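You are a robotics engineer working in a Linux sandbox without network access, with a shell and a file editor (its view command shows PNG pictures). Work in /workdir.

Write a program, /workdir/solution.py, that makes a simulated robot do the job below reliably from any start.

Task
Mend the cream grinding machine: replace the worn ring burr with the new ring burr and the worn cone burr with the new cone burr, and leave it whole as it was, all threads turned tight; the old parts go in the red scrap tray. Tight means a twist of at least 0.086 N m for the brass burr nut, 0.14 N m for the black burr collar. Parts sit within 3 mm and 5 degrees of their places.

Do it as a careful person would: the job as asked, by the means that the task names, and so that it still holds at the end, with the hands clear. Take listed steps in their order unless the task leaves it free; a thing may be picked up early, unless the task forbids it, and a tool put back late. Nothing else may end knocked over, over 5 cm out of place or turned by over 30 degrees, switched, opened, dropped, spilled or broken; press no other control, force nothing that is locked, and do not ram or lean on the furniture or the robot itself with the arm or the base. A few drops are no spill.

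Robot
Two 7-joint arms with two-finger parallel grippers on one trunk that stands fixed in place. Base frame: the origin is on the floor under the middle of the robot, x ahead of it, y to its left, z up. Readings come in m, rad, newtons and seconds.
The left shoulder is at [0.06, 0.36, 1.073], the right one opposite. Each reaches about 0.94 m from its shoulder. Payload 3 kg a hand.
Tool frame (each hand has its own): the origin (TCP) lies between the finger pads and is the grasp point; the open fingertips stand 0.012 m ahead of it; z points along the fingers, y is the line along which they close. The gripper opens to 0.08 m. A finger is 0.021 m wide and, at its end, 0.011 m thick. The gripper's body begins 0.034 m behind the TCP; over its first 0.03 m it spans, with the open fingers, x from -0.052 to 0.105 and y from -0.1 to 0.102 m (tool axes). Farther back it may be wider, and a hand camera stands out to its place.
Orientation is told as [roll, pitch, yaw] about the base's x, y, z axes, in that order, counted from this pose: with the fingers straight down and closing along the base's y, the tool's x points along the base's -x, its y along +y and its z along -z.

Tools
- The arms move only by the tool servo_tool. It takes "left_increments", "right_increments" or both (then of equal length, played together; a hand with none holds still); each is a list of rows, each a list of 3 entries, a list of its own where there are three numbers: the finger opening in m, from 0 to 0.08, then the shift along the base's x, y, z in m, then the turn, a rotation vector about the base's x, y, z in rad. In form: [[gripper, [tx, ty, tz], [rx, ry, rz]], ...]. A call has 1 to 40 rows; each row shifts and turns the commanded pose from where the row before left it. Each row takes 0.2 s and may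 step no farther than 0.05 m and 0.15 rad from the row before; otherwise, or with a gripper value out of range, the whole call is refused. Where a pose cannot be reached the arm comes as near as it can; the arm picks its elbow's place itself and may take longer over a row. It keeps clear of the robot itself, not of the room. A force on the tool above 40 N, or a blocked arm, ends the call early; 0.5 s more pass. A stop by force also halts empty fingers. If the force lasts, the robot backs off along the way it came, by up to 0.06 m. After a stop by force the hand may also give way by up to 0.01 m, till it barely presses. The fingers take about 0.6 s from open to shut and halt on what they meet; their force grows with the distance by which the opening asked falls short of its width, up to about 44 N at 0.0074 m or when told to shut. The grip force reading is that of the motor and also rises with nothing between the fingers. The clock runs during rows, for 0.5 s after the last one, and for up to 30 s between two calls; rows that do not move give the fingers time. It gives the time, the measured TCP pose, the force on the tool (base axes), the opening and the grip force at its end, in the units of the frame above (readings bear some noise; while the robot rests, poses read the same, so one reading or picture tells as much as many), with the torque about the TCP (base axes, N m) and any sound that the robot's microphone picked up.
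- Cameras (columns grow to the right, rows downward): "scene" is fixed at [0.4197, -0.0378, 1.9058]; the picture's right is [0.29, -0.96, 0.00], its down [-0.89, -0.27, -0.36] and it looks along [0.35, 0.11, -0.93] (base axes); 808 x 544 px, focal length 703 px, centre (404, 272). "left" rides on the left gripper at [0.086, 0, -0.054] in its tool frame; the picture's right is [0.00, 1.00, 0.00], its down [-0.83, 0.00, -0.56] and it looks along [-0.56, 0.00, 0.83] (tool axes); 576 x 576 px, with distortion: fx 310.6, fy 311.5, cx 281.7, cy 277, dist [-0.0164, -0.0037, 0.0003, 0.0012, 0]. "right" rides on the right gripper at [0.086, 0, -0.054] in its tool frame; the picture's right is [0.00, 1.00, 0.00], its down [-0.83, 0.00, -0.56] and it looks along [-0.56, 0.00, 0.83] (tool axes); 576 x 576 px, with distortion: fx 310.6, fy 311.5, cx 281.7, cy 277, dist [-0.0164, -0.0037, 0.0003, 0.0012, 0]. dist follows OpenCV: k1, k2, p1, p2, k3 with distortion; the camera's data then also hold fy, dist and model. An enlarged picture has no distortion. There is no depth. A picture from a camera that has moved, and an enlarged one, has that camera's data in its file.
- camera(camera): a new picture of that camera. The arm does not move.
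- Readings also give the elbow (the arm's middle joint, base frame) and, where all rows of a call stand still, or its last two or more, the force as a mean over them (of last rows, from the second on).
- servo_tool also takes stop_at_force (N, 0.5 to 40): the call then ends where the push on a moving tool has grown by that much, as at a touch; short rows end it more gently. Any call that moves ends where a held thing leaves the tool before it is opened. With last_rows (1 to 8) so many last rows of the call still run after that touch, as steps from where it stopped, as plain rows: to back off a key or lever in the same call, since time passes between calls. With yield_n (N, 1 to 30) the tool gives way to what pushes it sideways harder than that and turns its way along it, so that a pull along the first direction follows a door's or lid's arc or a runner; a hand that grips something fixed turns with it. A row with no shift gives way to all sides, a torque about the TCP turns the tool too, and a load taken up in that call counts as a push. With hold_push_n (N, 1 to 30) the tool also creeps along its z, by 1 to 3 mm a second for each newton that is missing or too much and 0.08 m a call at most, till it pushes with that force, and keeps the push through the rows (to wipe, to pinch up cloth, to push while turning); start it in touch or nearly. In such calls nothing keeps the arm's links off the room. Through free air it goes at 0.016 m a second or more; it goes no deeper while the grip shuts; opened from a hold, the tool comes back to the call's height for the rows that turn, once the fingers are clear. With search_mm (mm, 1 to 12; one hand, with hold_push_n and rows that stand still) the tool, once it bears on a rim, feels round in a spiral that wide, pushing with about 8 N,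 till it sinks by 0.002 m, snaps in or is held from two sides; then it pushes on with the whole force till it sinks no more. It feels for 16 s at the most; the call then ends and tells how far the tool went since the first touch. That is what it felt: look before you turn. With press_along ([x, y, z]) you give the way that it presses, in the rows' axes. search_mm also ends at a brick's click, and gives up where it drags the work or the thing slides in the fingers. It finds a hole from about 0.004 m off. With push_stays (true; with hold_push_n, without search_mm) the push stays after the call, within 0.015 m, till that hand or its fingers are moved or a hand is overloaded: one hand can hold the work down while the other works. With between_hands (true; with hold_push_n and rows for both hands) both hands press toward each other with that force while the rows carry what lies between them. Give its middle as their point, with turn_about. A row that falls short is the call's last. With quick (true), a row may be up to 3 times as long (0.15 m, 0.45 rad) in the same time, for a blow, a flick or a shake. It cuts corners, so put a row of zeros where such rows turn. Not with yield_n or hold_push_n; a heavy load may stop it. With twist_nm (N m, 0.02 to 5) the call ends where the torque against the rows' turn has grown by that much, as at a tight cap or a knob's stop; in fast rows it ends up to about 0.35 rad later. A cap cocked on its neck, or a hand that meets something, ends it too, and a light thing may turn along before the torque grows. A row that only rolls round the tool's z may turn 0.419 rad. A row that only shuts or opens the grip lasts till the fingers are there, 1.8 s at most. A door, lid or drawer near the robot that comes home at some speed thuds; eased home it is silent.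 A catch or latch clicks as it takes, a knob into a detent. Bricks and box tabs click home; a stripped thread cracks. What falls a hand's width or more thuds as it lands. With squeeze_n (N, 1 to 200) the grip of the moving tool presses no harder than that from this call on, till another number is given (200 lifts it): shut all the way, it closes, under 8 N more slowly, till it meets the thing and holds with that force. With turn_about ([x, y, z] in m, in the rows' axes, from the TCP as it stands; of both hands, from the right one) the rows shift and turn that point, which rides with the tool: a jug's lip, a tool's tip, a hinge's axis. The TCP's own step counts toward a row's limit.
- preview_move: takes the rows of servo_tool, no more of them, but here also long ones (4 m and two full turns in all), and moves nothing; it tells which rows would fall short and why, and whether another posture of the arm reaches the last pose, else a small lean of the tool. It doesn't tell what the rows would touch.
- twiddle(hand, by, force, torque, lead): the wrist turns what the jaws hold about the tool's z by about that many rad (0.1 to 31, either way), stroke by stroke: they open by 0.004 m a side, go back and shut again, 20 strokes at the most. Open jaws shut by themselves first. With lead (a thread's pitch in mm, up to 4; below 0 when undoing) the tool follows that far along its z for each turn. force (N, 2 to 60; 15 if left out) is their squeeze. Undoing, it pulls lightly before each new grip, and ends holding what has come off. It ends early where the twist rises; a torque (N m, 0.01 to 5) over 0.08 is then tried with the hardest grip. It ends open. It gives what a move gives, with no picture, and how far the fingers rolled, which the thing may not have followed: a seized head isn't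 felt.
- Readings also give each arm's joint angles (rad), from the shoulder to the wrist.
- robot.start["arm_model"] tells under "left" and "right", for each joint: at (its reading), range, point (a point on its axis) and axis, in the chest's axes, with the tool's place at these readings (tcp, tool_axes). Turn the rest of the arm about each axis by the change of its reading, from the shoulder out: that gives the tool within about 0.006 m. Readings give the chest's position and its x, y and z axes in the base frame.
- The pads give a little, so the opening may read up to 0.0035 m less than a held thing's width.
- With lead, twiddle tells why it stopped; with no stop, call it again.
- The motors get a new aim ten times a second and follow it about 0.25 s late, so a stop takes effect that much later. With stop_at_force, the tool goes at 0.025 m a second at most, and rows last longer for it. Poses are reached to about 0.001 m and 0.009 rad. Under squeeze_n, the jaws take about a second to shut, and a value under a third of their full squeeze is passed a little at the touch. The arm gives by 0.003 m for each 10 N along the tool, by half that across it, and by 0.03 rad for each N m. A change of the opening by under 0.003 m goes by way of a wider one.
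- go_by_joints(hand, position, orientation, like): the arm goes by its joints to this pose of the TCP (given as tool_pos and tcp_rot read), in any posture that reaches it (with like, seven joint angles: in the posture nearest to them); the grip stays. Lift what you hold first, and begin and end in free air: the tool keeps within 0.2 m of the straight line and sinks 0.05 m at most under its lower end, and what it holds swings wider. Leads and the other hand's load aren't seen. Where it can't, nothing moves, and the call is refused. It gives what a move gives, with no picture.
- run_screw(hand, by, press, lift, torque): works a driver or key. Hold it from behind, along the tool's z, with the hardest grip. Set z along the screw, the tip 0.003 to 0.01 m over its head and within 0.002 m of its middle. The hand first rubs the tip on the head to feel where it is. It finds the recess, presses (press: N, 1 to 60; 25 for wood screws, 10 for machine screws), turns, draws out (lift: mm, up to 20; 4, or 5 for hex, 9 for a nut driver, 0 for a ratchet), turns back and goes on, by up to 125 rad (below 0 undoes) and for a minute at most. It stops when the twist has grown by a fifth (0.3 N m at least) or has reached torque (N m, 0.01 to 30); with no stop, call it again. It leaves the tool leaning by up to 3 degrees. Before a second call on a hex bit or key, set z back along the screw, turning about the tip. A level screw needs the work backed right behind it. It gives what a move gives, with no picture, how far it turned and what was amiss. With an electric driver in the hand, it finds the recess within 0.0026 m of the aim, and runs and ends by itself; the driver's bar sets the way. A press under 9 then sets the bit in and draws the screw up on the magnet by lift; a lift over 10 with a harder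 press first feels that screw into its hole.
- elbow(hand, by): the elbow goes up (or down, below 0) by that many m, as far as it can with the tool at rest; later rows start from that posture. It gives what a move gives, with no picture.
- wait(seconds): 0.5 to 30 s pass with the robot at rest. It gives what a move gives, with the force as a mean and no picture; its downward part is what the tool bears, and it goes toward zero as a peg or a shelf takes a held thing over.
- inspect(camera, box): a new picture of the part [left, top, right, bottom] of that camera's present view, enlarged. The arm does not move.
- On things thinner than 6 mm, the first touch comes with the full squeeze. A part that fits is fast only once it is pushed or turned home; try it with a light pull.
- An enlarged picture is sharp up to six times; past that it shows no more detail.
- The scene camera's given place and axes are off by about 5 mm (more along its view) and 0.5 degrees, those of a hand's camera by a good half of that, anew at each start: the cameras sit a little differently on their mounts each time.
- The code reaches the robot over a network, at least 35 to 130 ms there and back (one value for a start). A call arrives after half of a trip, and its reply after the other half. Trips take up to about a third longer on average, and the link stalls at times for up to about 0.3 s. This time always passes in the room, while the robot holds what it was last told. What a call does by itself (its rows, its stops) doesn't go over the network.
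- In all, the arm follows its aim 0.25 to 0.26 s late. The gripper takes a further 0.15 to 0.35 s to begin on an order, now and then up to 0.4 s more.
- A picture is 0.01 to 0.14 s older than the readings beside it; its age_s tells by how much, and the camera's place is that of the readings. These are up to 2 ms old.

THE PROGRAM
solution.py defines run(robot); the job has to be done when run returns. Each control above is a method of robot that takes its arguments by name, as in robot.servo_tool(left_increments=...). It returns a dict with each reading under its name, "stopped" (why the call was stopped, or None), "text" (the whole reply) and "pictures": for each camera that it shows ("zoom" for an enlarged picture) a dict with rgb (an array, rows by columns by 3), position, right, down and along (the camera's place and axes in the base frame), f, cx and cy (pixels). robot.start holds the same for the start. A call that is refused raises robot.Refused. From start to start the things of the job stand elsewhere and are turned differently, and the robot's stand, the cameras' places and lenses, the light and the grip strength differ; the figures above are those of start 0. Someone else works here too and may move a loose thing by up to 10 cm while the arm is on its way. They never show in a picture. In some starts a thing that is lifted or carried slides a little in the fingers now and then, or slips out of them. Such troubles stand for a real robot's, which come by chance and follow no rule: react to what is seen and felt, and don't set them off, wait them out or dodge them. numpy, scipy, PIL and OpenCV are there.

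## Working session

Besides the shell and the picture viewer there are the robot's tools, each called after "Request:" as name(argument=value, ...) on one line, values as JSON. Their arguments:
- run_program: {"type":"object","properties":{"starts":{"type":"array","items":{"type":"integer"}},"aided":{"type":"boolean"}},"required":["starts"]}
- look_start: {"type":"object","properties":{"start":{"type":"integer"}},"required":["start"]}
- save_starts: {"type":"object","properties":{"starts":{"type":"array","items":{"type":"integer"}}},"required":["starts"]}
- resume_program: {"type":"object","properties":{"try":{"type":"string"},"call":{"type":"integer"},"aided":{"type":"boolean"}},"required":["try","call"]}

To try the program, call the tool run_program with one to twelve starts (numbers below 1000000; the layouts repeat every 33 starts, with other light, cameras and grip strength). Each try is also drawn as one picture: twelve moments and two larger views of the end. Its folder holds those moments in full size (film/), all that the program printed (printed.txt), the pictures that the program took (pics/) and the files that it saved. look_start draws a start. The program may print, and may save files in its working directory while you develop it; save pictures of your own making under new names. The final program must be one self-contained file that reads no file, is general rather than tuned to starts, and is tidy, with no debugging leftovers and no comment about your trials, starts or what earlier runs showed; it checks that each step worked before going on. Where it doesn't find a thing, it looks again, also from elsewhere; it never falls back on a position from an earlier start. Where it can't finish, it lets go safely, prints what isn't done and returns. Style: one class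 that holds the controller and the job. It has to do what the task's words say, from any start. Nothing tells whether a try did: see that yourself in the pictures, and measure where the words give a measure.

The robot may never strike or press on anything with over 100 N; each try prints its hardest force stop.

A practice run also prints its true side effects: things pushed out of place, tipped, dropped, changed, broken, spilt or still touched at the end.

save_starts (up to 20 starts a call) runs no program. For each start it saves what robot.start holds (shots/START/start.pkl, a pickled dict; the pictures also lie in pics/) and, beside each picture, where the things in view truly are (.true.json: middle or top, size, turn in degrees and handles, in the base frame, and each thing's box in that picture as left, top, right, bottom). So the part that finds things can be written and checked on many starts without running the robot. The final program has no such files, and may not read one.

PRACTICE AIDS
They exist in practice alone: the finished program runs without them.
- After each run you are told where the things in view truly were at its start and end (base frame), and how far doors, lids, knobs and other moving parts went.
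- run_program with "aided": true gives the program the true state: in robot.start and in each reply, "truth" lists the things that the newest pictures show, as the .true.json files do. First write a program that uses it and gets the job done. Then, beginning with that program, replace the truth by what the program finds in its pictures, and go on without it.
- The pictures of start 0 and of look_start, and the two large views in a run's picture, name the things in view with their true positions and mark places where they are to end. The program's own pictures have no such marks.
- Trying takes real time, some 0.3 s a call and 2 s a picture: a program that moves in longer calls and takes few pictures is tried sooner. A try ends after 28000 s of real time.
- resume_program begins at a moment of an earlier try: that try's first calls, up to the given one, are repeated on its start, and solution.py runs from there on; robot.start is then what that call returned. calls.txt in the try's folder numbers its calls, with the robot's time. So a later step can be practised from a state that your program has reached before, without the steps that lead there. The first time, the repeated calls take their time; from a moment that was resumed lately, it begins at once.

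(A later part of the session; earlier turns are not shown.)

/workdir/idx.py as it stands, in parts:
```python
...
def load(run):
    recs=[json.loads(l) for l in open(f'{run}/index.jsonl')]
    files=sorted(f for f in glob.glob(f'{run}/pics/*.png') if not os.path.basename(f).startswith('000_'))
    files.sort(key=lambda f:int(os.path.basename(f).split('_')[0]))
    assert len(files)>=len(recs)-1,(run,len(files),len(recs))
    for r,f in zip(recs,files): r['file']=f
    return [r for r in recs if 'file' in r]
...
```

View /workdir/v.png

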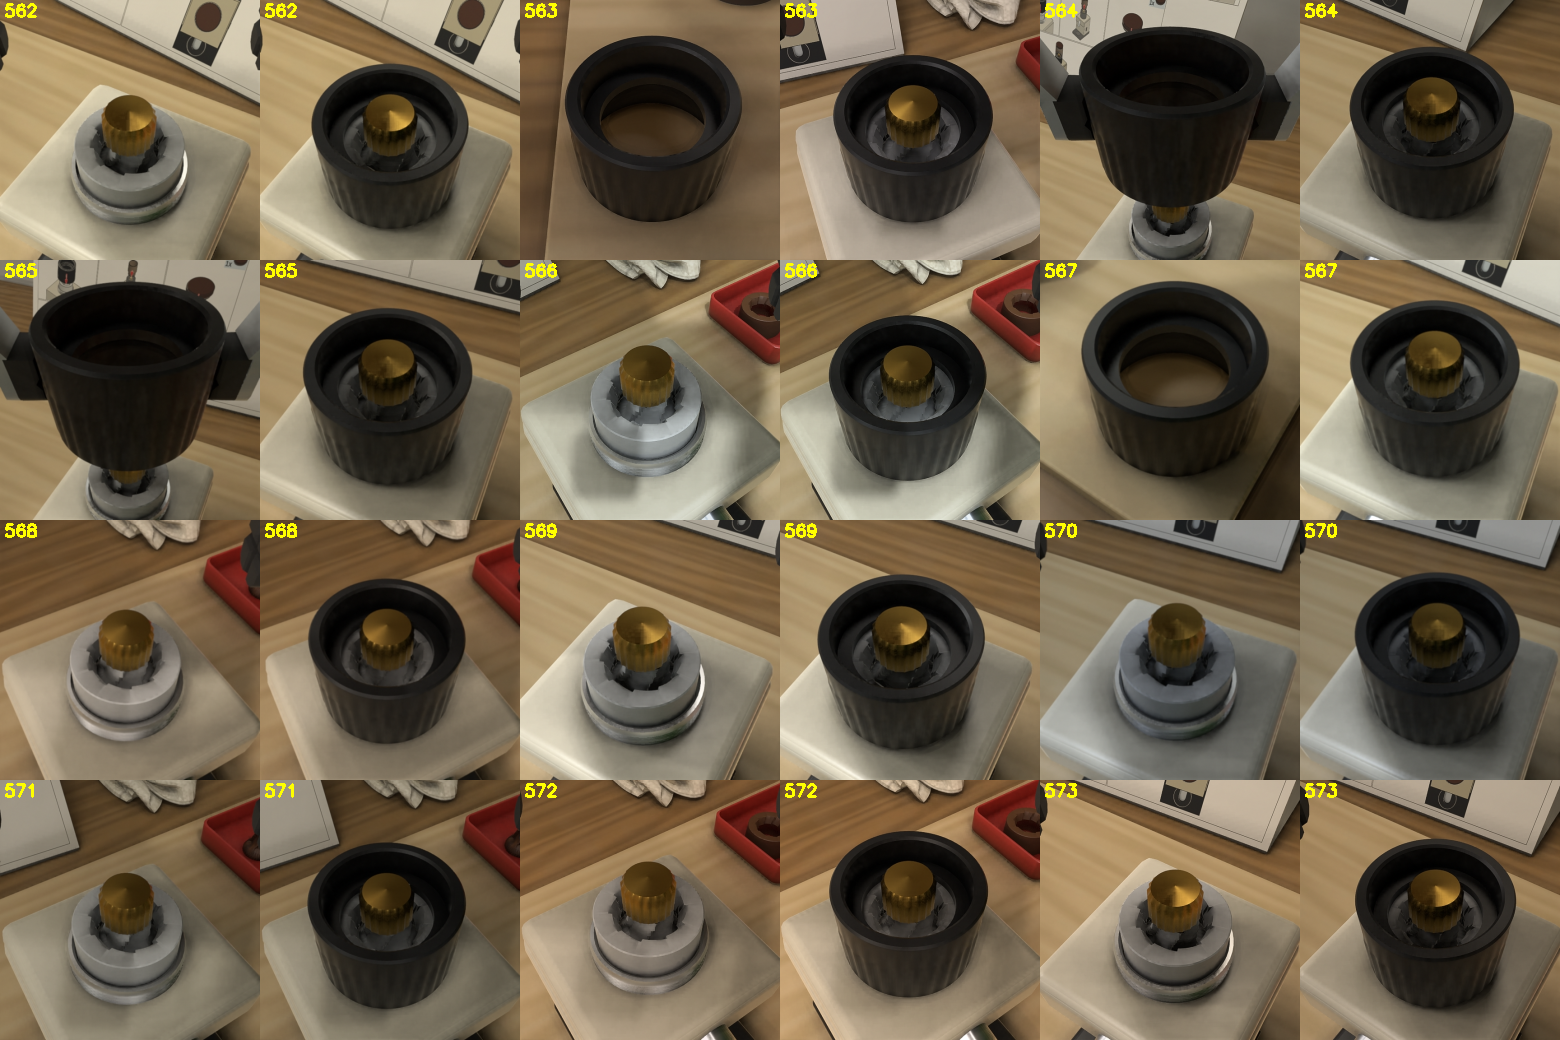

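Request:
run_program(starts=[574,575,576,577,578,579,580,581,582,583,584])

```text
start 574: the program ran to its end; ended at 929 s after 454 calls; force stops 0; side effects: sg ring worn was dropped, not set down; picture: runs/046_start574/film.png
truly, at the start (base frame, m): new cone burr middle [0.631, 0.047, 0.764], turned -83.0 degrees; new ring burr middle [0.752, 0.195, 0.764], turned -18.0 degrees; bean hopper middle [0.763, -0.04, 0.923], turned -90.0 degrees; black burr collar middle [0.763, -0.04, 0.885], turned -90.0 degrees; walnut hopper lid middle [0.763, -0.04, 0.955], turned -90.0 degrees; scrap top [0.858, -0.285, 0.756], turned -90.0 degrees
truly, at the end (base frame, m): new cone burr middle [0.631, 0.047, 0.764], turned -82.0 degrees; new ring burr middle [0.752, 0.195, 0.764], turned -18.0 degrees; bean hopper middle [0.699, -0.208, 0.783], turned -88.0 degrees; brass burr nut middle [0.763, -0.04, 0.899], turned -90.0 degrees; black burr collar middle [0.674, -0.34, 0.771], turned -81.0 degrees; walnut hopper lid middle [0.699, -0.208, 0.815], turned -88.0 degrees; worn ring burr middle [0.813, -0.114, 0.777], turned 118.0 degrees; worn cone burr middle [0.763, -0.04, 0.879], turned -90.0 degrees; scrap top [0.858, -0.285, 0.756], turned -90.0 degrees
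the worn ring slipped out of the right hand
stopped: the worn ring did not get to the tray
not done: the worn ring to the tray, the worn cone to the tray, the new cone to the machine, the new ring to the machine, the collar to the machine, the hopper to the machine

start 575: the program ran to its end; ended at 863 s after 487 calls; force stops 0; side effects: none; picture: runs/046_start575/film.png
truly, at the start (base frame, m): new cone burr middle [0.629, 0.177, 0.764], turned -151.0 degrees; new ring burr middle [0.844, 0.131, 0.764], turned 36.0 degrees; bean hopper middle [0.713, 0.01, 0.923], turned -90.0 degrees; black burr collar middle [0.713, 0.01, 0.885], turned -90.0 degrees; walnut hopper lid middle [0.713, 0.01, 0.955], turned -90.0 degrees; scrap top [0.808, -0.235, 0.756], turned -90.0 degrees; red scrap tray middle [0.808, -0.235, 0.765], turned -90.0 degrees; cream grinding machine middle [0.695, 0.009, 0.826], turned -90.0 degrees
truly, at the end (base frame, m): bean hopper middle [0.713, 0.009, 0.923], turned -91.0 degrees; black burr collar middle [0.713, 0.01, 0.885], turned 114.0 degrees; walnut hopper lid middle [0.713, 0.009, 0.955], turned -91.0 degrees; worn ring burr middle [0.808, -0.272, 0.768], turned 152.0 degrees; worn cone burr middle [0.809, -0.21, 0.768], turned -36.0 degrees; scrap top [0.808, -0.235, 0.756], turned -90.0 degrees
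the nut holds against a twist of 0.11 N m or more
the collar holds against a twist of 0.17 N m or more
the machine is mended

start 576: the program ran to its end; ended at 853 s after 477 calls; force stops 0; side effects: none; picture: runs/046_start576/film.png
truly, at the start (base frame, m): new cone burr middle [0.688, -0.08, 0.764], turned -74.0 degrees; new ring burr middle [0.647, 0.165, 0.764], turned -131.0 degrees; bean hopper middle [0.713, 0.01, 0.923], turned -90.0 degrees; black burr collar middle [0.713, 0.01, 0.885], turned -90.0 degrees; walnut hopper lid middle [0.713, 0.01, 0.955], turned -90.0 degrees; scrap top [0.808, -0.235, 0.756], turned -90.0 degrees; cream grinding machine middle [0.695, 0.01, 0.826], turned -90.0 degrees; burr service board middle [0.733, 0.01, 0.746], turned -90.0 degrees; red scrap tray middle [0.808, -0.235, 0.765], turned -90.0 degrees
truly, at the end (base frame, m): bean hopper middle [0.713, 0.01, 0.923], turned -91.0 degrees; black burr collar middle [0.713, 0.01, 0.885], turned 114.0 degrees; walnut hopper lid middle [0.713, 0.01, 0.955], turned -91.0 degrees; worn ring burr middle [0.806, -0.198, 0.768], turned -35.0 degrees; worn cone burr middle [0.805, -0.26, 0.768], turned 151.0 degrees; scrap top [0.808, -0.235, 0.756], turned -90.0 degrees
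the nut holds against a twist of 0.11 N m or more
the collar holds against a twist of 0.17 N m or more
the machine is mended

start 577: the program ran to its end; ended at 763 s after 451 calls; force stops 0; side effects: none; picture: runs/046_start577/film.png
truly, at the start (base frame, m): new cone burr middle [0.61, 0.107, 0.764], turned -24.0 degrees; new ring burr middle [0.695, 0.246, 0.764], turned 72.0 degrees; bean hopper middle [0.713, 0.01, 0.923], turned -90.0 degrees; black burr collar middle [0.713, 0.01, 0.885], turned -90.0 degrees; walnut hopper lid middle [0.713, 0.01, 0.955], turned -90.0 degrees; scrap top [0.808, -0.235, 0.756], turned -90.0 degrees
truly, at the end (base frame, m): bean hopper middle [0.713, 0.01, 0.923], turned -91.0 degrees; black burr collar middle [0.713, 0.01, 0.885], turned 114.0 degrees; walnut hopper lid middle [0.713, 0.01, 0.955], turned -91.0 degrees; worn ring burr middle [0.809, -0.271, 0.768], turned 152.0 degrees; worn cone burr middle [0.808, -0.209, 0.768], turned -36.0 degrees; scrap top [0.808, -0.235, 0.756], turned -90.0 degrees
the nut holds against a twist of 0.11 N m or more
the collar holds against a twist of 0.17 N m or more
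the machine is mended

start 578: the program ran to its end; ended at 828 s after 485 calls; force stops 0; side effects: none; picture: runs/046_start578/film.png
truly, at the start (base frame, m): new cone burr middle [0.611, 0.202, 0.764], turned 51.0 degrees; new ring burr middle [0.831, 0.114, 0.764], turned -46.0 degrees; bean hopper middle [0.713, 0.01, 0.923], turned -90.0 degrees; black burr collar middle [0.713, 0.01, 0.885], turned -90.0 degrees; walnut hopper lid middle [0.713, 0.01, 0.955], turned -90.0 degrees; scrap top [0.808, -0.235, 0.756], turned -90.0 degrees
truly, at the end (base frame, m): bean hopper middle [0.713, 0.01, 0.923], turned -91.0 degrees; black burr collar middle [0.713, 0.01, 0.885], turned 113.0 degrees; walnut hopper lid middle [0.713, 0.01, 0.955], turned -91.0 degrees; worn ring burr middle [0.807, -0.271, 0.768], turned 152.0 degrees; worn cone burr middle [0.81, -0.207, 0.768], turned -36.0 degrees; scrap top [0.808, -0.235, 0.756], turned -90.0 degrees
the nut holds against a twist of 0.11 N m or more
the collar holds against a twist of 0.17 N m or more
the machine is mended

start 579: the program ran to its end; ended at 748 s after 432 calls; force stops 0; side effects: none; picture: runs/046_start579/film.png
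truly, at the start (base frame, m): new cone burr middle [0.76, 0.257, 0.764], turned 20.0 degrees; new ring burr middle [0.721, 0.153, 0.764], turned 50.0 degrees; bean hopper middle [0.763, 0.01, 0.923], turned -90.0 degrees; black burr collar middle [0.763, 0.01, 0.885], turned -90.0 degrees; walnut hopper lid middle [0.763, 0.01, 0.955], turned -90.0 degrees; scrap top [0.858, -0.235, 0.756], turned -90.0 degrees
truly, at the end (base frame, m): bean hopper middle [0.763, 0.01, 0.923], turned -91.0 degrees; black burr collar middle [0.763, 0.01, 0.885], turned 115.0 degrees; walnut hopper lid middle [0.763, 0.01, 0.955], turned -91.0 degrees; worn ring burr middle [0.854, -0.274, 0.768], turned -53.0 degrees; worn cone burr middle [0.84, -0.208, 0.768], turned -119.0 degrees; scrap top [0.858, -0.235, 0.756], turned -90.0 degrees
the nut holds against a twist of 0.11 N m or more
the collar holds against a twist of 0.17 N m or more
the machine is mended

start 580: the program ran to its end; ended at 1136 s after 644 calls; force stops 0; side effects: none; picture: runs/046_start580/film.png
truly, at the start (base frame, m): new cone burr middle [0.679, 0.19, 0.764], turned 61.0 degrees; new ring burr middle [0.729, 0.3, 0.764], turned -139.0 degrees; bean hopper middle [0.763, 0.06, 0.923], turned -90.0 degrees; black burr collar middle [0.763, 0.06, 0.885], turned -90.0 degrees; walnut hopper lid middle [0.763, 0.06, 0.955], turned -90.0 degrees; scrap top [0.858, -0.185, 0.756], turned -90.0 degrees
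truly, at the end (base frame, m): new cone burr middle [0.763, 0.06, 0.879], turned 81.0 degrees; new ring burr middle [0.763, 0.06, 0.876], turned -153.0 degrees; bean hopper middle [0.826, 0.199, 0.783], turned -38.0 degrees; brass burr nut middle [0.763, 0.06, 0.899], turned -176.0 degrees; black burr collar middle [0.763, 0.06, 0.885], turned -174.0 degrees; walnut hopper lid middle [0.826, 0.199, 0.815], turned -38.0 degrees; worn ring burr middle [0.856, -0.227, 0.768], turned -119.0 degrees; worn cone burr middle [0.857, -0.169, 0.768], turned -117.0 degrees; scrap top [0.858, -0.185, 0.756], turned -90.0 degrees
the nut holds against a twist of 0.11 N m or more
the collar holds against a twist of 0.17 N m or more
the hopper slipped out of the left hand
stopped: the hopper did not get to the machine
not done: the hopper to the machine

start 581: the program ran to its end; ended at 873 s after 498 calls; force stops 0; side effects: none; picture: runs/046_start581/film.png
truly, at the start (base frame, m): new cone burr middle [0.831, 0.117, 0.764], turned 149.0 degrees; new ring burr middle [0.733, 0.107, 0.764], turned 89.0 degrees; bean hopper middle [0.713, -0.04, 0.923], turned -90.0 degrees; black burr collar middle [0.713, -0.04, 0.885], turned -90.0 degrees; walnut hopper lid middle [0.713, -0.04, 0.955], turned -90.0 degrees; scrap top [0.808, -0.285, 0.756], turned -90.0 degrees
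truly, at the end (base frame, m): bean hopper middle [0.713, -0.039, 0.923], turned -91.0 degrees; black burr collar middle [0.712, -0.04, 0.885], turned 34.0 degrees; walnut hopper lid middle [0.713, -0.039, 0.955], turned -91.0 degrees; worn ring burr middle [0.809, -0.32, 0.768], turned -27.0 degrees; worn cone burr middle [0.809, -0.259, 0.768], turned 157.0 degrees; scrap top [0.808, -0.285, 0.756], turned -90.0 degrees
the nut holds against a twist of 0.11 N m or more
the collar holds against a twist of 0.17 N m or more
the machine is mended

start 582: the program ran to its end; ended at 937 s after 518 calls; force stops 0; side effects: none; picture: runs/046_start582/film.png
truly, at the start (base frame, m): new cone burr middle [0.587, 0.06, 0.764], turned -82.0 degrees; new ring burr middle [0.819, 0.008, 0.764], turned -33.0 degrees; bean hopper middle [0.713, 0.01, 0.923], turned -90.0 degrees; black burr collar middle [0.713, 0.01, 0.885], turned -90.0 degrees; walnut hopper lid middle [0.713, 0.01, 0.955], turned -90.0 degrees; scrap top [0.808, -0.235, 0.756], turned -90.0 degrees
truly, at the end (base frame, m): bean hopper middle [0.712, 0.01, 0.923], turned -91.0 degrees; black burr collar middle [0.712, 0.01, 0.885], turned 46.0 degrees; walnut hopper lid middle [0.712, 0.01, 0.955], turned -91.0 degrees; worn ring burr middle [0.805, -0.273, 0.768], turned 156.0 degrees; worn cone burr middle [0.808, -0.208, 0.768], turned -37.0 degrees; scrap top [0.808, -0.235, 0.756], turned -90.0 degrees
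the nut holds against a twist of 0.11 N m or more
the collar holds against a twist of 0.17 N m or more
the machine is mended

start 583: the program ran to its end; ended at 820 s after 471 calls; force stops 0; side effects: none; picture: runs/046_start583/film.png
truly, at the start (base frame, m): new cone burr middle [0.848, 0.205, 0.764], turned 116.0 degrees; new ring burr middle [0.693, 0.266, 0.764], turned -13.0 degrees; bean hopper middle [0.713, 0.01, 0.923], turned -90.0 degrees; black burr collar middle [0.713, 0.01, 0.885], turned -90.0 degrees; walnut hopper lid middle [0.713, 0.01, 0.955], turned -90.0 degrees; scrap top [0.808, -0.235, 0.756], turned -90.0 degrees
truly, at the end (base frame, m): bean hopper middle [0.713, 0.01, 0.923], turned -91.0 degrees; black burr collar middle [0.713, 0.01, 0.885], turned 61.0 degrees; walnut hopper lid middle [0.713, 0.01, 0.955], turned -91.0 degrees; worn ring burr middle [0.808, -0.269, 0.768], turned 153.0 degrees; worn cone burr middle [0.808, -0.207, 0.768], turned -41.0 degrees; scrap top [0.808, -0.235, 0.756], turned -90.0 degrees
the nut holds against a twist of 0.11 N m or more
the collar holds against a twist of 0.17 N m or more
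the machine is mended

start 584: the program ran to its end; ended at 842 s after 467 calls; force stops 0; side effects: none; picture: runs/046_start584/film.png
truly, at the start (base frame, m): new cone burr middle [0.79, 0.233, 0.764], turned 124.0 degrees; new ring burr middle [0.791, 0.127, 0.764], turned 58.0 degrees; bean hopper middle [0.763, 0.01, 0.923], turned -90.0 degrees; black burr collar middle [0.763, 0.01, 0.885], turned -90.0 degrees; walnut hopper lid middle [0.763, 0.01, 0.955], turned -90.0 degrees; scrap top [0.858, -0.235, 0.756], turned -90.0 degrees; cream grinding machine middle [0.745, 0.009, 0.826], turned -90.0 degrees
truly, at the end (base frame, m): bean hopper middle [0.763, 0.009, 0.923], turned -94.0 degrees; black burr collar middle [0.763, 0.009, 0.885], turned -35.0 degrees; walnut hopper lid middle [0.763, 0.009, 0.955], turned -94.0 degrees; worn ring burr middle [0.869, -0.192, 0.768], turned 74.0 degrees; worn cone burr middle [0.848, -0.253, 0.768], turned -94.0 degrees; scrap top [0.858, -0.235, 0.756], turned -90.0 degrees
the worn ring slipped out of the right hand
the nut holds against a twist of 0.11 N m or more
the collar holds against a twist of 0.17 N m or more
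the machine is mended
```

```bash
cd /workdir; cat > zs.py <<'EOF'
# zs.py run first last step size cols : montage of the pictures of a clean run
import glob,sys,cv2,json,numpy as np
run=glob.glob('runs/'+sys.argv[1])[0]; a,b,step,size,cols=map(int,sys.argv[2:7])
fs=sorted(glob.glob(run+'/pics/*.png'),key=lambda f:int(f.split('/')[-1].split('_')[0]))
fs=[f for f in fs if a<=int(f.split('/')[-1].split('_')[0])<=b][::step]
tiles=[]
for f in fs:
    im=cv2.imread(f)[::-1,::-1].copy(); im=cv2.resize(im,(size,size),interpolation=cv2.INTER_AREA)
    t=f.split('/')[-1][:-4]; cv2.putText(im,t,(4,14),0,0.5,(0,0,0),3); cv2.putText(im,t,(4,14),0,0.5,(0,255,255),1); tiles.append(im)
while len(tiles)%cols: tiles.append(0*tiles[0])
cv2.imwrite('v.png',np.vstack([np.hstack(tiles[i:i+cols]) for i in range(0,len(tiles),cols)]))
EOF
ls runs/046_start574/pics | grep png | tr '\n' ' '; python3 zs.py 046_start574 130 999 1 200 8; cat runs/046_start574/pics/$(ls runs/046_start574/pics | grep json | tail -1)
```

```text
000_left.png 000_right.png 000_scene.png 001_scene.png 002_right.png 003_left.png 005_zoom.png 009_zoom.png 011_zoom.png 014_zoom.png 017_zoom.png 020_zoom.png 022_zoom.png 025_zoom.png 029_zoom.png 031_zoom.png 034_zoom.png 036_zoom.png 039_zoom.png 041_zoom.png 044_zoom.png 046_right.png 050_left.png 053_left.png 054_zoom.png 056_left.png 057_zoom.png 062_zoom.png 076_zoom.png 082_zoom.png 086_zoom.png 120_zoom.png 125_zoom.png 129_zoom.png 142_right.png 143_zoom.png 144_zoom.png 145_zoom.png 149_left.png 150_zoom.png 151_zoom.png 153_zoom.png 156_right.png 157_zoom.png 158_zoom.png 159_zoom.png 162_right.png 163_zoom.png 164_zoom.png 165_zoom.png 168_right.png 169_zoom.png 170_zoom.png 172_zoom.png 176_left.png 177_zoom.png 178_zoom.png 180_left.png 181_zoom.png 182_zoom.png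 183_zoom.png 187_right.png 188_zoom.png 191_zoom.png 193_zoom.png 201_zoom.png 204_zoom.png 206_zoom.png 214_zoom.png 217_zoom.png 219_zoom.png 222_zoom.png 223_zoom.png 227_left.png 228_zoom.png 229_zoom.png 230_zoom.png 233_right.png 234_zoom.png 235_zoom.png 236_zoom.png 239_right.png 240_zoom.png 241_zoom.png 242_zoom.png 244_right.png 245_zoom.png 246_zoom.png 248_zoom.png 251_left.png 252_zoom.png 254_left.png 255_zoom.png 256_zoom.png 260_right.png 261_zoom.png 264_zoom.png 266_zoom.png 268_zoom.png 269_zoom.png 273_left.png 274_zoom.png 275_zoom.png 276_zoom.png 279_right.png 280_zoom.png 281_zoom.png 282_zoom.png 285_right.png 286_zoom.png 287_zoom.png 288_zoom.png 290_right.png 291_zoom.png 292_zoom.png 293_zoom.png 297_left.png 298_zoom.png 299_zoom.png 301_left.png 302_zoom.png 305_right.png 306_zoom.png 309_zoom.png 311_zoom.png 314_zoom.png 315_zoom.png 318_left.png 319_zoom.png 320_zoom.png 321_zoom.png 324_right.png 325_zoom.png 326_zoom.png 327_zoom.png 330_right.png 331_zoom.png 332_zoom.png 333_zoom.png 335_right.png 336_zoom.png 337_zoom.png 338_zoom.png 342_left.png 343_zoom.png 344_zoom.png 346_left.png 347_zoom.png 348_zoom.png 349_zoom.png 352_right.png 353_zoom.png 356_zoom.png 358_zoom.png 360_zoom.png 361_zoom.png 364_zoom.png 365_zoom.png 369_left.png 370_zoom.png 371_zoom.png 372_zoom.png 375_right.png 376_zoom.png 377_zoom.png 378_zoom.png 380_right.png 382_zoom.png 383_zoom.png 384_zoom.png 386_right.png 387_zoom.png 388_zoom.png 389_zoom.png 392_left.png 393_zoom.png 395_left.png 399_right.png 400_zoom.png 403_zoom.png 405_zoom.png 407_zoom.png 408_zoom.png 411_zoom.png 413_zoom.png 415_zoom.png 416_zoom.png 420_left.png 421_zoom.png 422_zoom.png 423_zoom.png 426_right.png 427_zoom.png 428_zoom.png 429_zoom.png 431_right.png 432_zoom.png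 433_zoom.png 434_zoom.png 436_right.png 437_zoom.png 438_zoom.png 439_zoom.png 443_left.png 444_zoom.png 445_zoom.png 446_zoom.png 448_left.png 449_zoom.png 450_zoom.png 451_zoom.png 454_right.png 455_zoom.png 458_zoom.png 460_zoom.png 462_zoom.png 463_zoom.png 466_zoom.png 467_zoom.png 471_left.png 472_zoom.png 473_zoom.png 474_zoom.png 477_right.png 478_zoom.png 479_zoom.png 480_zoom.png 482_right.png 483_zoom.png 484_zoom.png 485_zoom.png 487_right.png 488_zoom.png 489_zoom.png 490_zoom.png 494_left.png 495_zoom.png 496_zoom.png 497_zoom.png 499_left.png 500_zoom.png 501_zoom.png 502_zoom.png 505_right.png 506_zoom.png {"position": [0.6418, -0.1841, 0.9666], "right": [-0.3052, 0.9523, -0.0061], "down": [0.7837, 0.2548, 0.5665], "along": [0.541, 0.1681, -0.8241], "f": 849.1, "cx": 514.9, "cy": 569.7, "age_s": 0.02}
```

View /workdir/v.png

```text
read_image /workdir/v.png failed: ret.returncode=1, ret.stderr=b'convert: the picture is 1600x5400 pixels; each side may be at most 4096\n'
```

```bash
cd /workdir && python3 zs.py 046_start574 129 223 1 225 7
```

```text
(no output)
```

View /workdir/v.png

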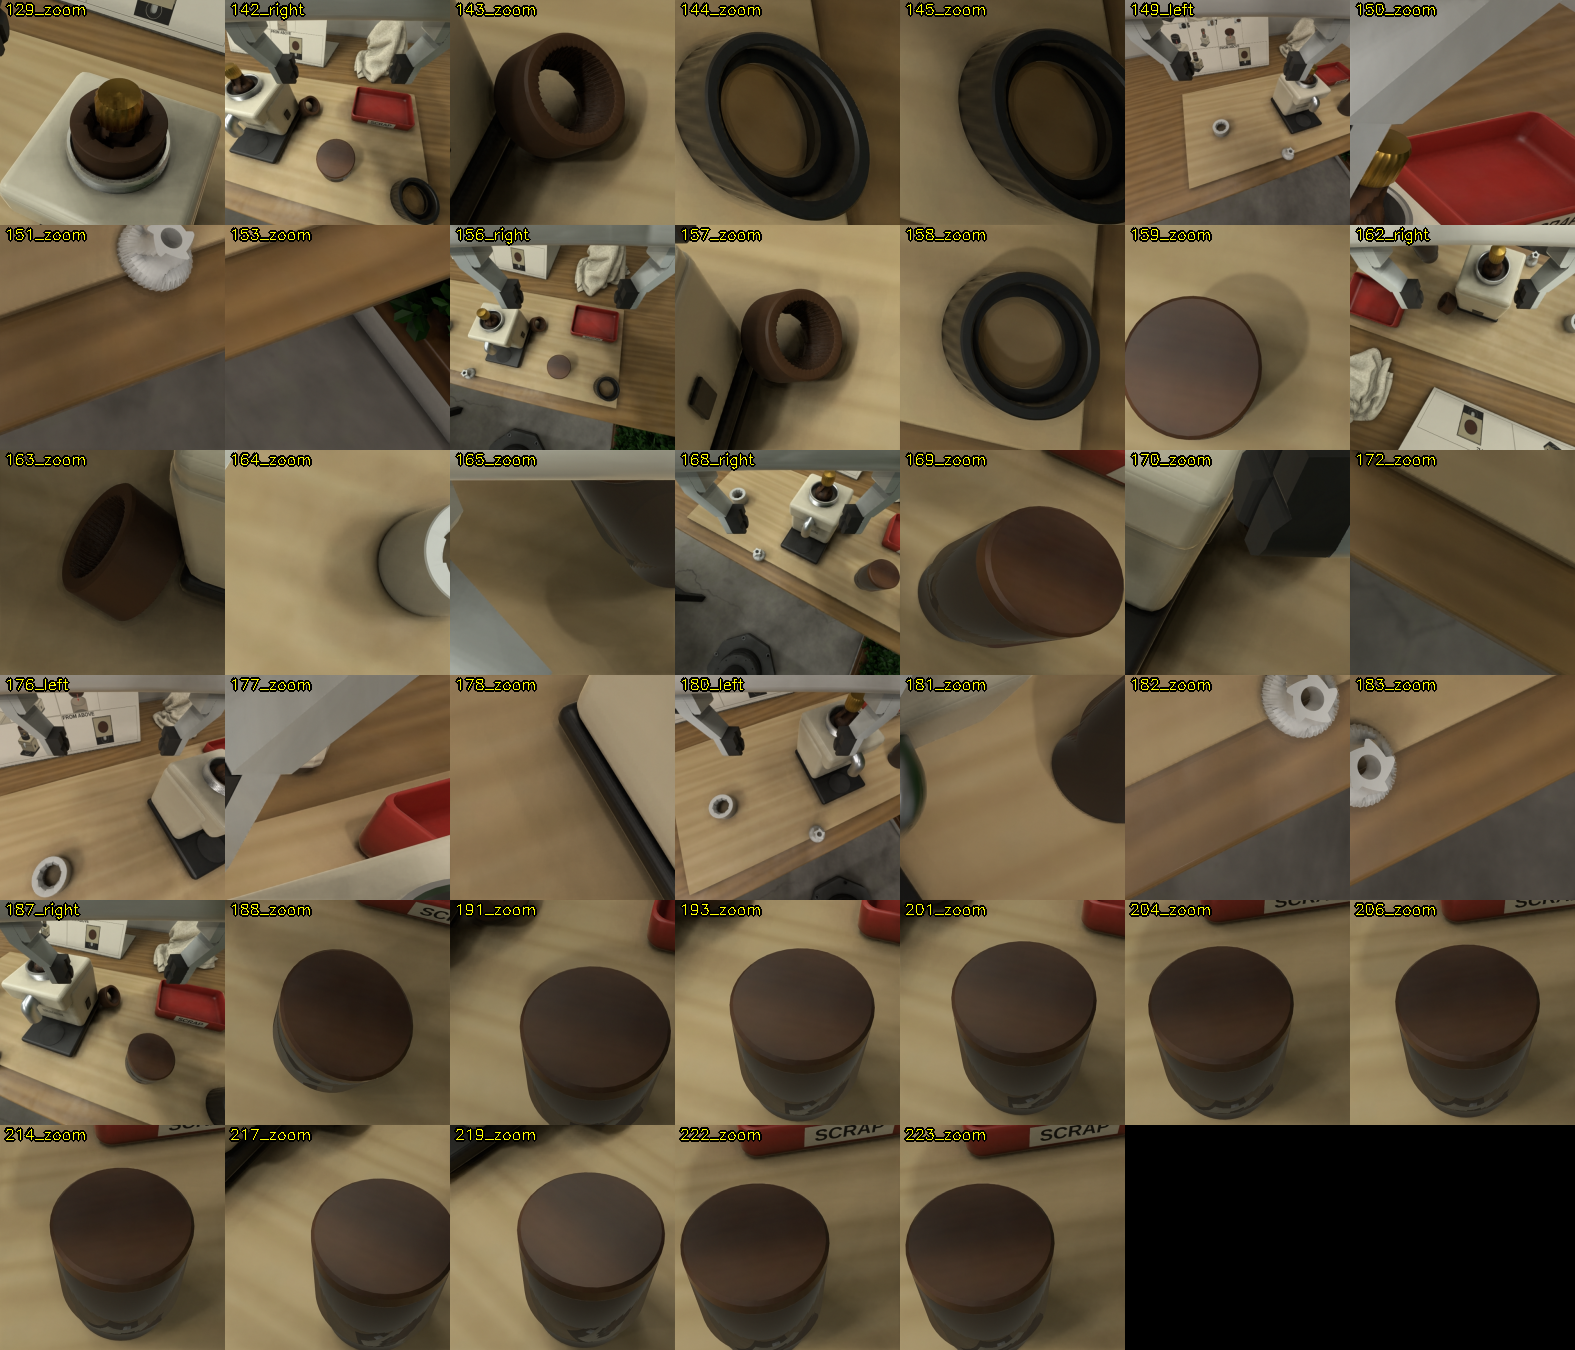

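```bash
cd /workdir && ls runs/046_start580/pics | grep png | tail -70 | tr '\n' ' '; python3 zs.py 046_start580 555 999 1 225 7; cat t560.py o556.py | head -80
```

```text
366_zoom.png 454_zoom.png 457_zoom.png 460_zoom.png 476_zoom.png 484_zoom.png 491_zoom.png 494_zoom.png 498_zoom.png 513_zoom.png 564_zoom.png 567_zoom.png 570_zoom.png 583_left.png 584_zoom.png 587_zoom.png 590_zoom.png 591_zoom.png 593_left.png 594_zoom.png 597_zoom.png 600_zoom.png 601_zoom.png 605_left.png 606_zoom.png 609_zoom.png 612_zoom.png 613_zoom.png 615_left.png 616_zoom.png 619_zoom.png 622_zoom.png 623_zoom.png 625_left.png 626_zoom.png 630_zoom.png 633_zoom.png 634_zoom.png 636_left.png 637_zoom.png 640_zoom.png 643_zoom.png 644_zoom.png 646_left.png 647_zoom.png 650_zoom.png 654_zoom.png 655_zoom.png 657_left.png 658_zoom.png 661_zoom.png 664_zoom.png 665_zoom.png 667_left.png 668_zoom.png 671_zoom.png 674_zoom.png 675_zoom.png 678_left.png 679_zoom.png 682_zoom.png 685_zoom.png 686_zoom.png 688_left.png 689_zoom.png 692_zoom.png 695_zoom.png 696_zoom.png 698_left.png 699_zoom.png 

def mend(self):
    self.kept_free = []
    self.aim = {h: self.measured(h) for h in HANDS}
    self.opening = {h: float(min(self.now[h + "_width"], 0.08)) for h in HANDS}
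    self.held = {h: None for h in HANDS}
    self.fitted, self.perched, self.dead_ends, self.failed_poses = [], {}, [], {h: [] for h in HANDS}
    z = self.machine[2]
    self.loose = {n: (np.array([x, y, z + 0.004 * n.startswith("worn")]), UP) for n, x, y in (
        ("hopper", 0.699, -0.206), ("nut", 0.687, 0.116), ("collar", 0.673, -0.341), ("worn ring", 0.857, -0.324),
        ("worn cone", 0.841, -0.256), ("new ring", 0.799, 0.177), ("new cone", 0.875, 0.009))}
    self.bring("new cone", "machine")


BurrChange.mend = mend
import json, numpy as np, cv2, solution as S
np.set_printoptions(precision=4,suppress=True,linewidth=200)
ME=[np.array([-0.0013, -0.0011, -0.0013]), np.array([ 0.0045,  0.0041, -0.0003])]
def view(k):
    p={a:(np.array(b) if isinstance(b,list) else b) for a,b in json.load(open(f'runs/037_start556/pics/{k}_zoom.json')).items()}
    p['rgb']=cv2.imread(f'runs/037_start556/pics/{k}_zoom.png')[...,::-1].copy()
    return S.prepared(p,*ME)
M=np.array([0.7131,0.0099,0.7517]); home=S.raised(M,0.114)
for k in (510,601,690,787,877,976,1064,1067):
    v=view(k)
    below=[(kind,seat-0.114) for kind,seat in S.BARE_MACHINE+S.stack_of(S.NEW_BUILD[:3])]
    f=S.locate(v,[('collar',0.0)],home,S.UP,(0.001,0.002,0.04),below)
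    print(k,v['eye'],'foot-home',(f[0]-home)*1000,'lean',round(S.lean_of(f[1]),3),'seen',round(f[2],2))
print()
for k in (393,419):
    v=view(k)
    f=S.locate(v,S.BARE_MACHINE+S.stack_of(S.NEW_BUILD[:3]),M,S.UP,(0.002,0.0003,0.0001)) 
    print(k,'machine',(f[0]-M)*1000,round(f[2],2))
    for lift in (0,0.008):
        below=[(kind,seat-0.114-lift) for kind,seat in S.BARE_MACHINE+S.stack_of(S.NEW_BUILD[:3])]
        f=S.locate(v,[('collar',0.0)],S.raised(home,lift),S.UP,(0.002,0.003,0.09) if lift else (0.001,0.002,0.04),below)
        print(k,'collar',(f[0]-home)*1000,'lean',round(S.lean_of(f[1]),3),'seen',round(f[2],2))
for k in (405,451,459,545,551,635,640):
    v=view(k)
    f=S.locate(v,S.BARE_MACHINE+S.stack_of(S.NEW_BUILD[:3]),M,S.UP,(0.002,0.0003,0.0001)) 
    print(k,'machine',(f[0]-M)*1000,round(f[2],2))
    best=max((S.locate(v,[('collar',0.0)],S.raised(home,l),S.UP,(0.002,0.003,0.05)) for l in (0.005,0.05,0.06,0.07)),key=lambda f:f[2])
    print('    collar',(best[0]-home)*1000,'lean',round(S.lean_of(best[1]),3),'seen',round(best[2],2))
```

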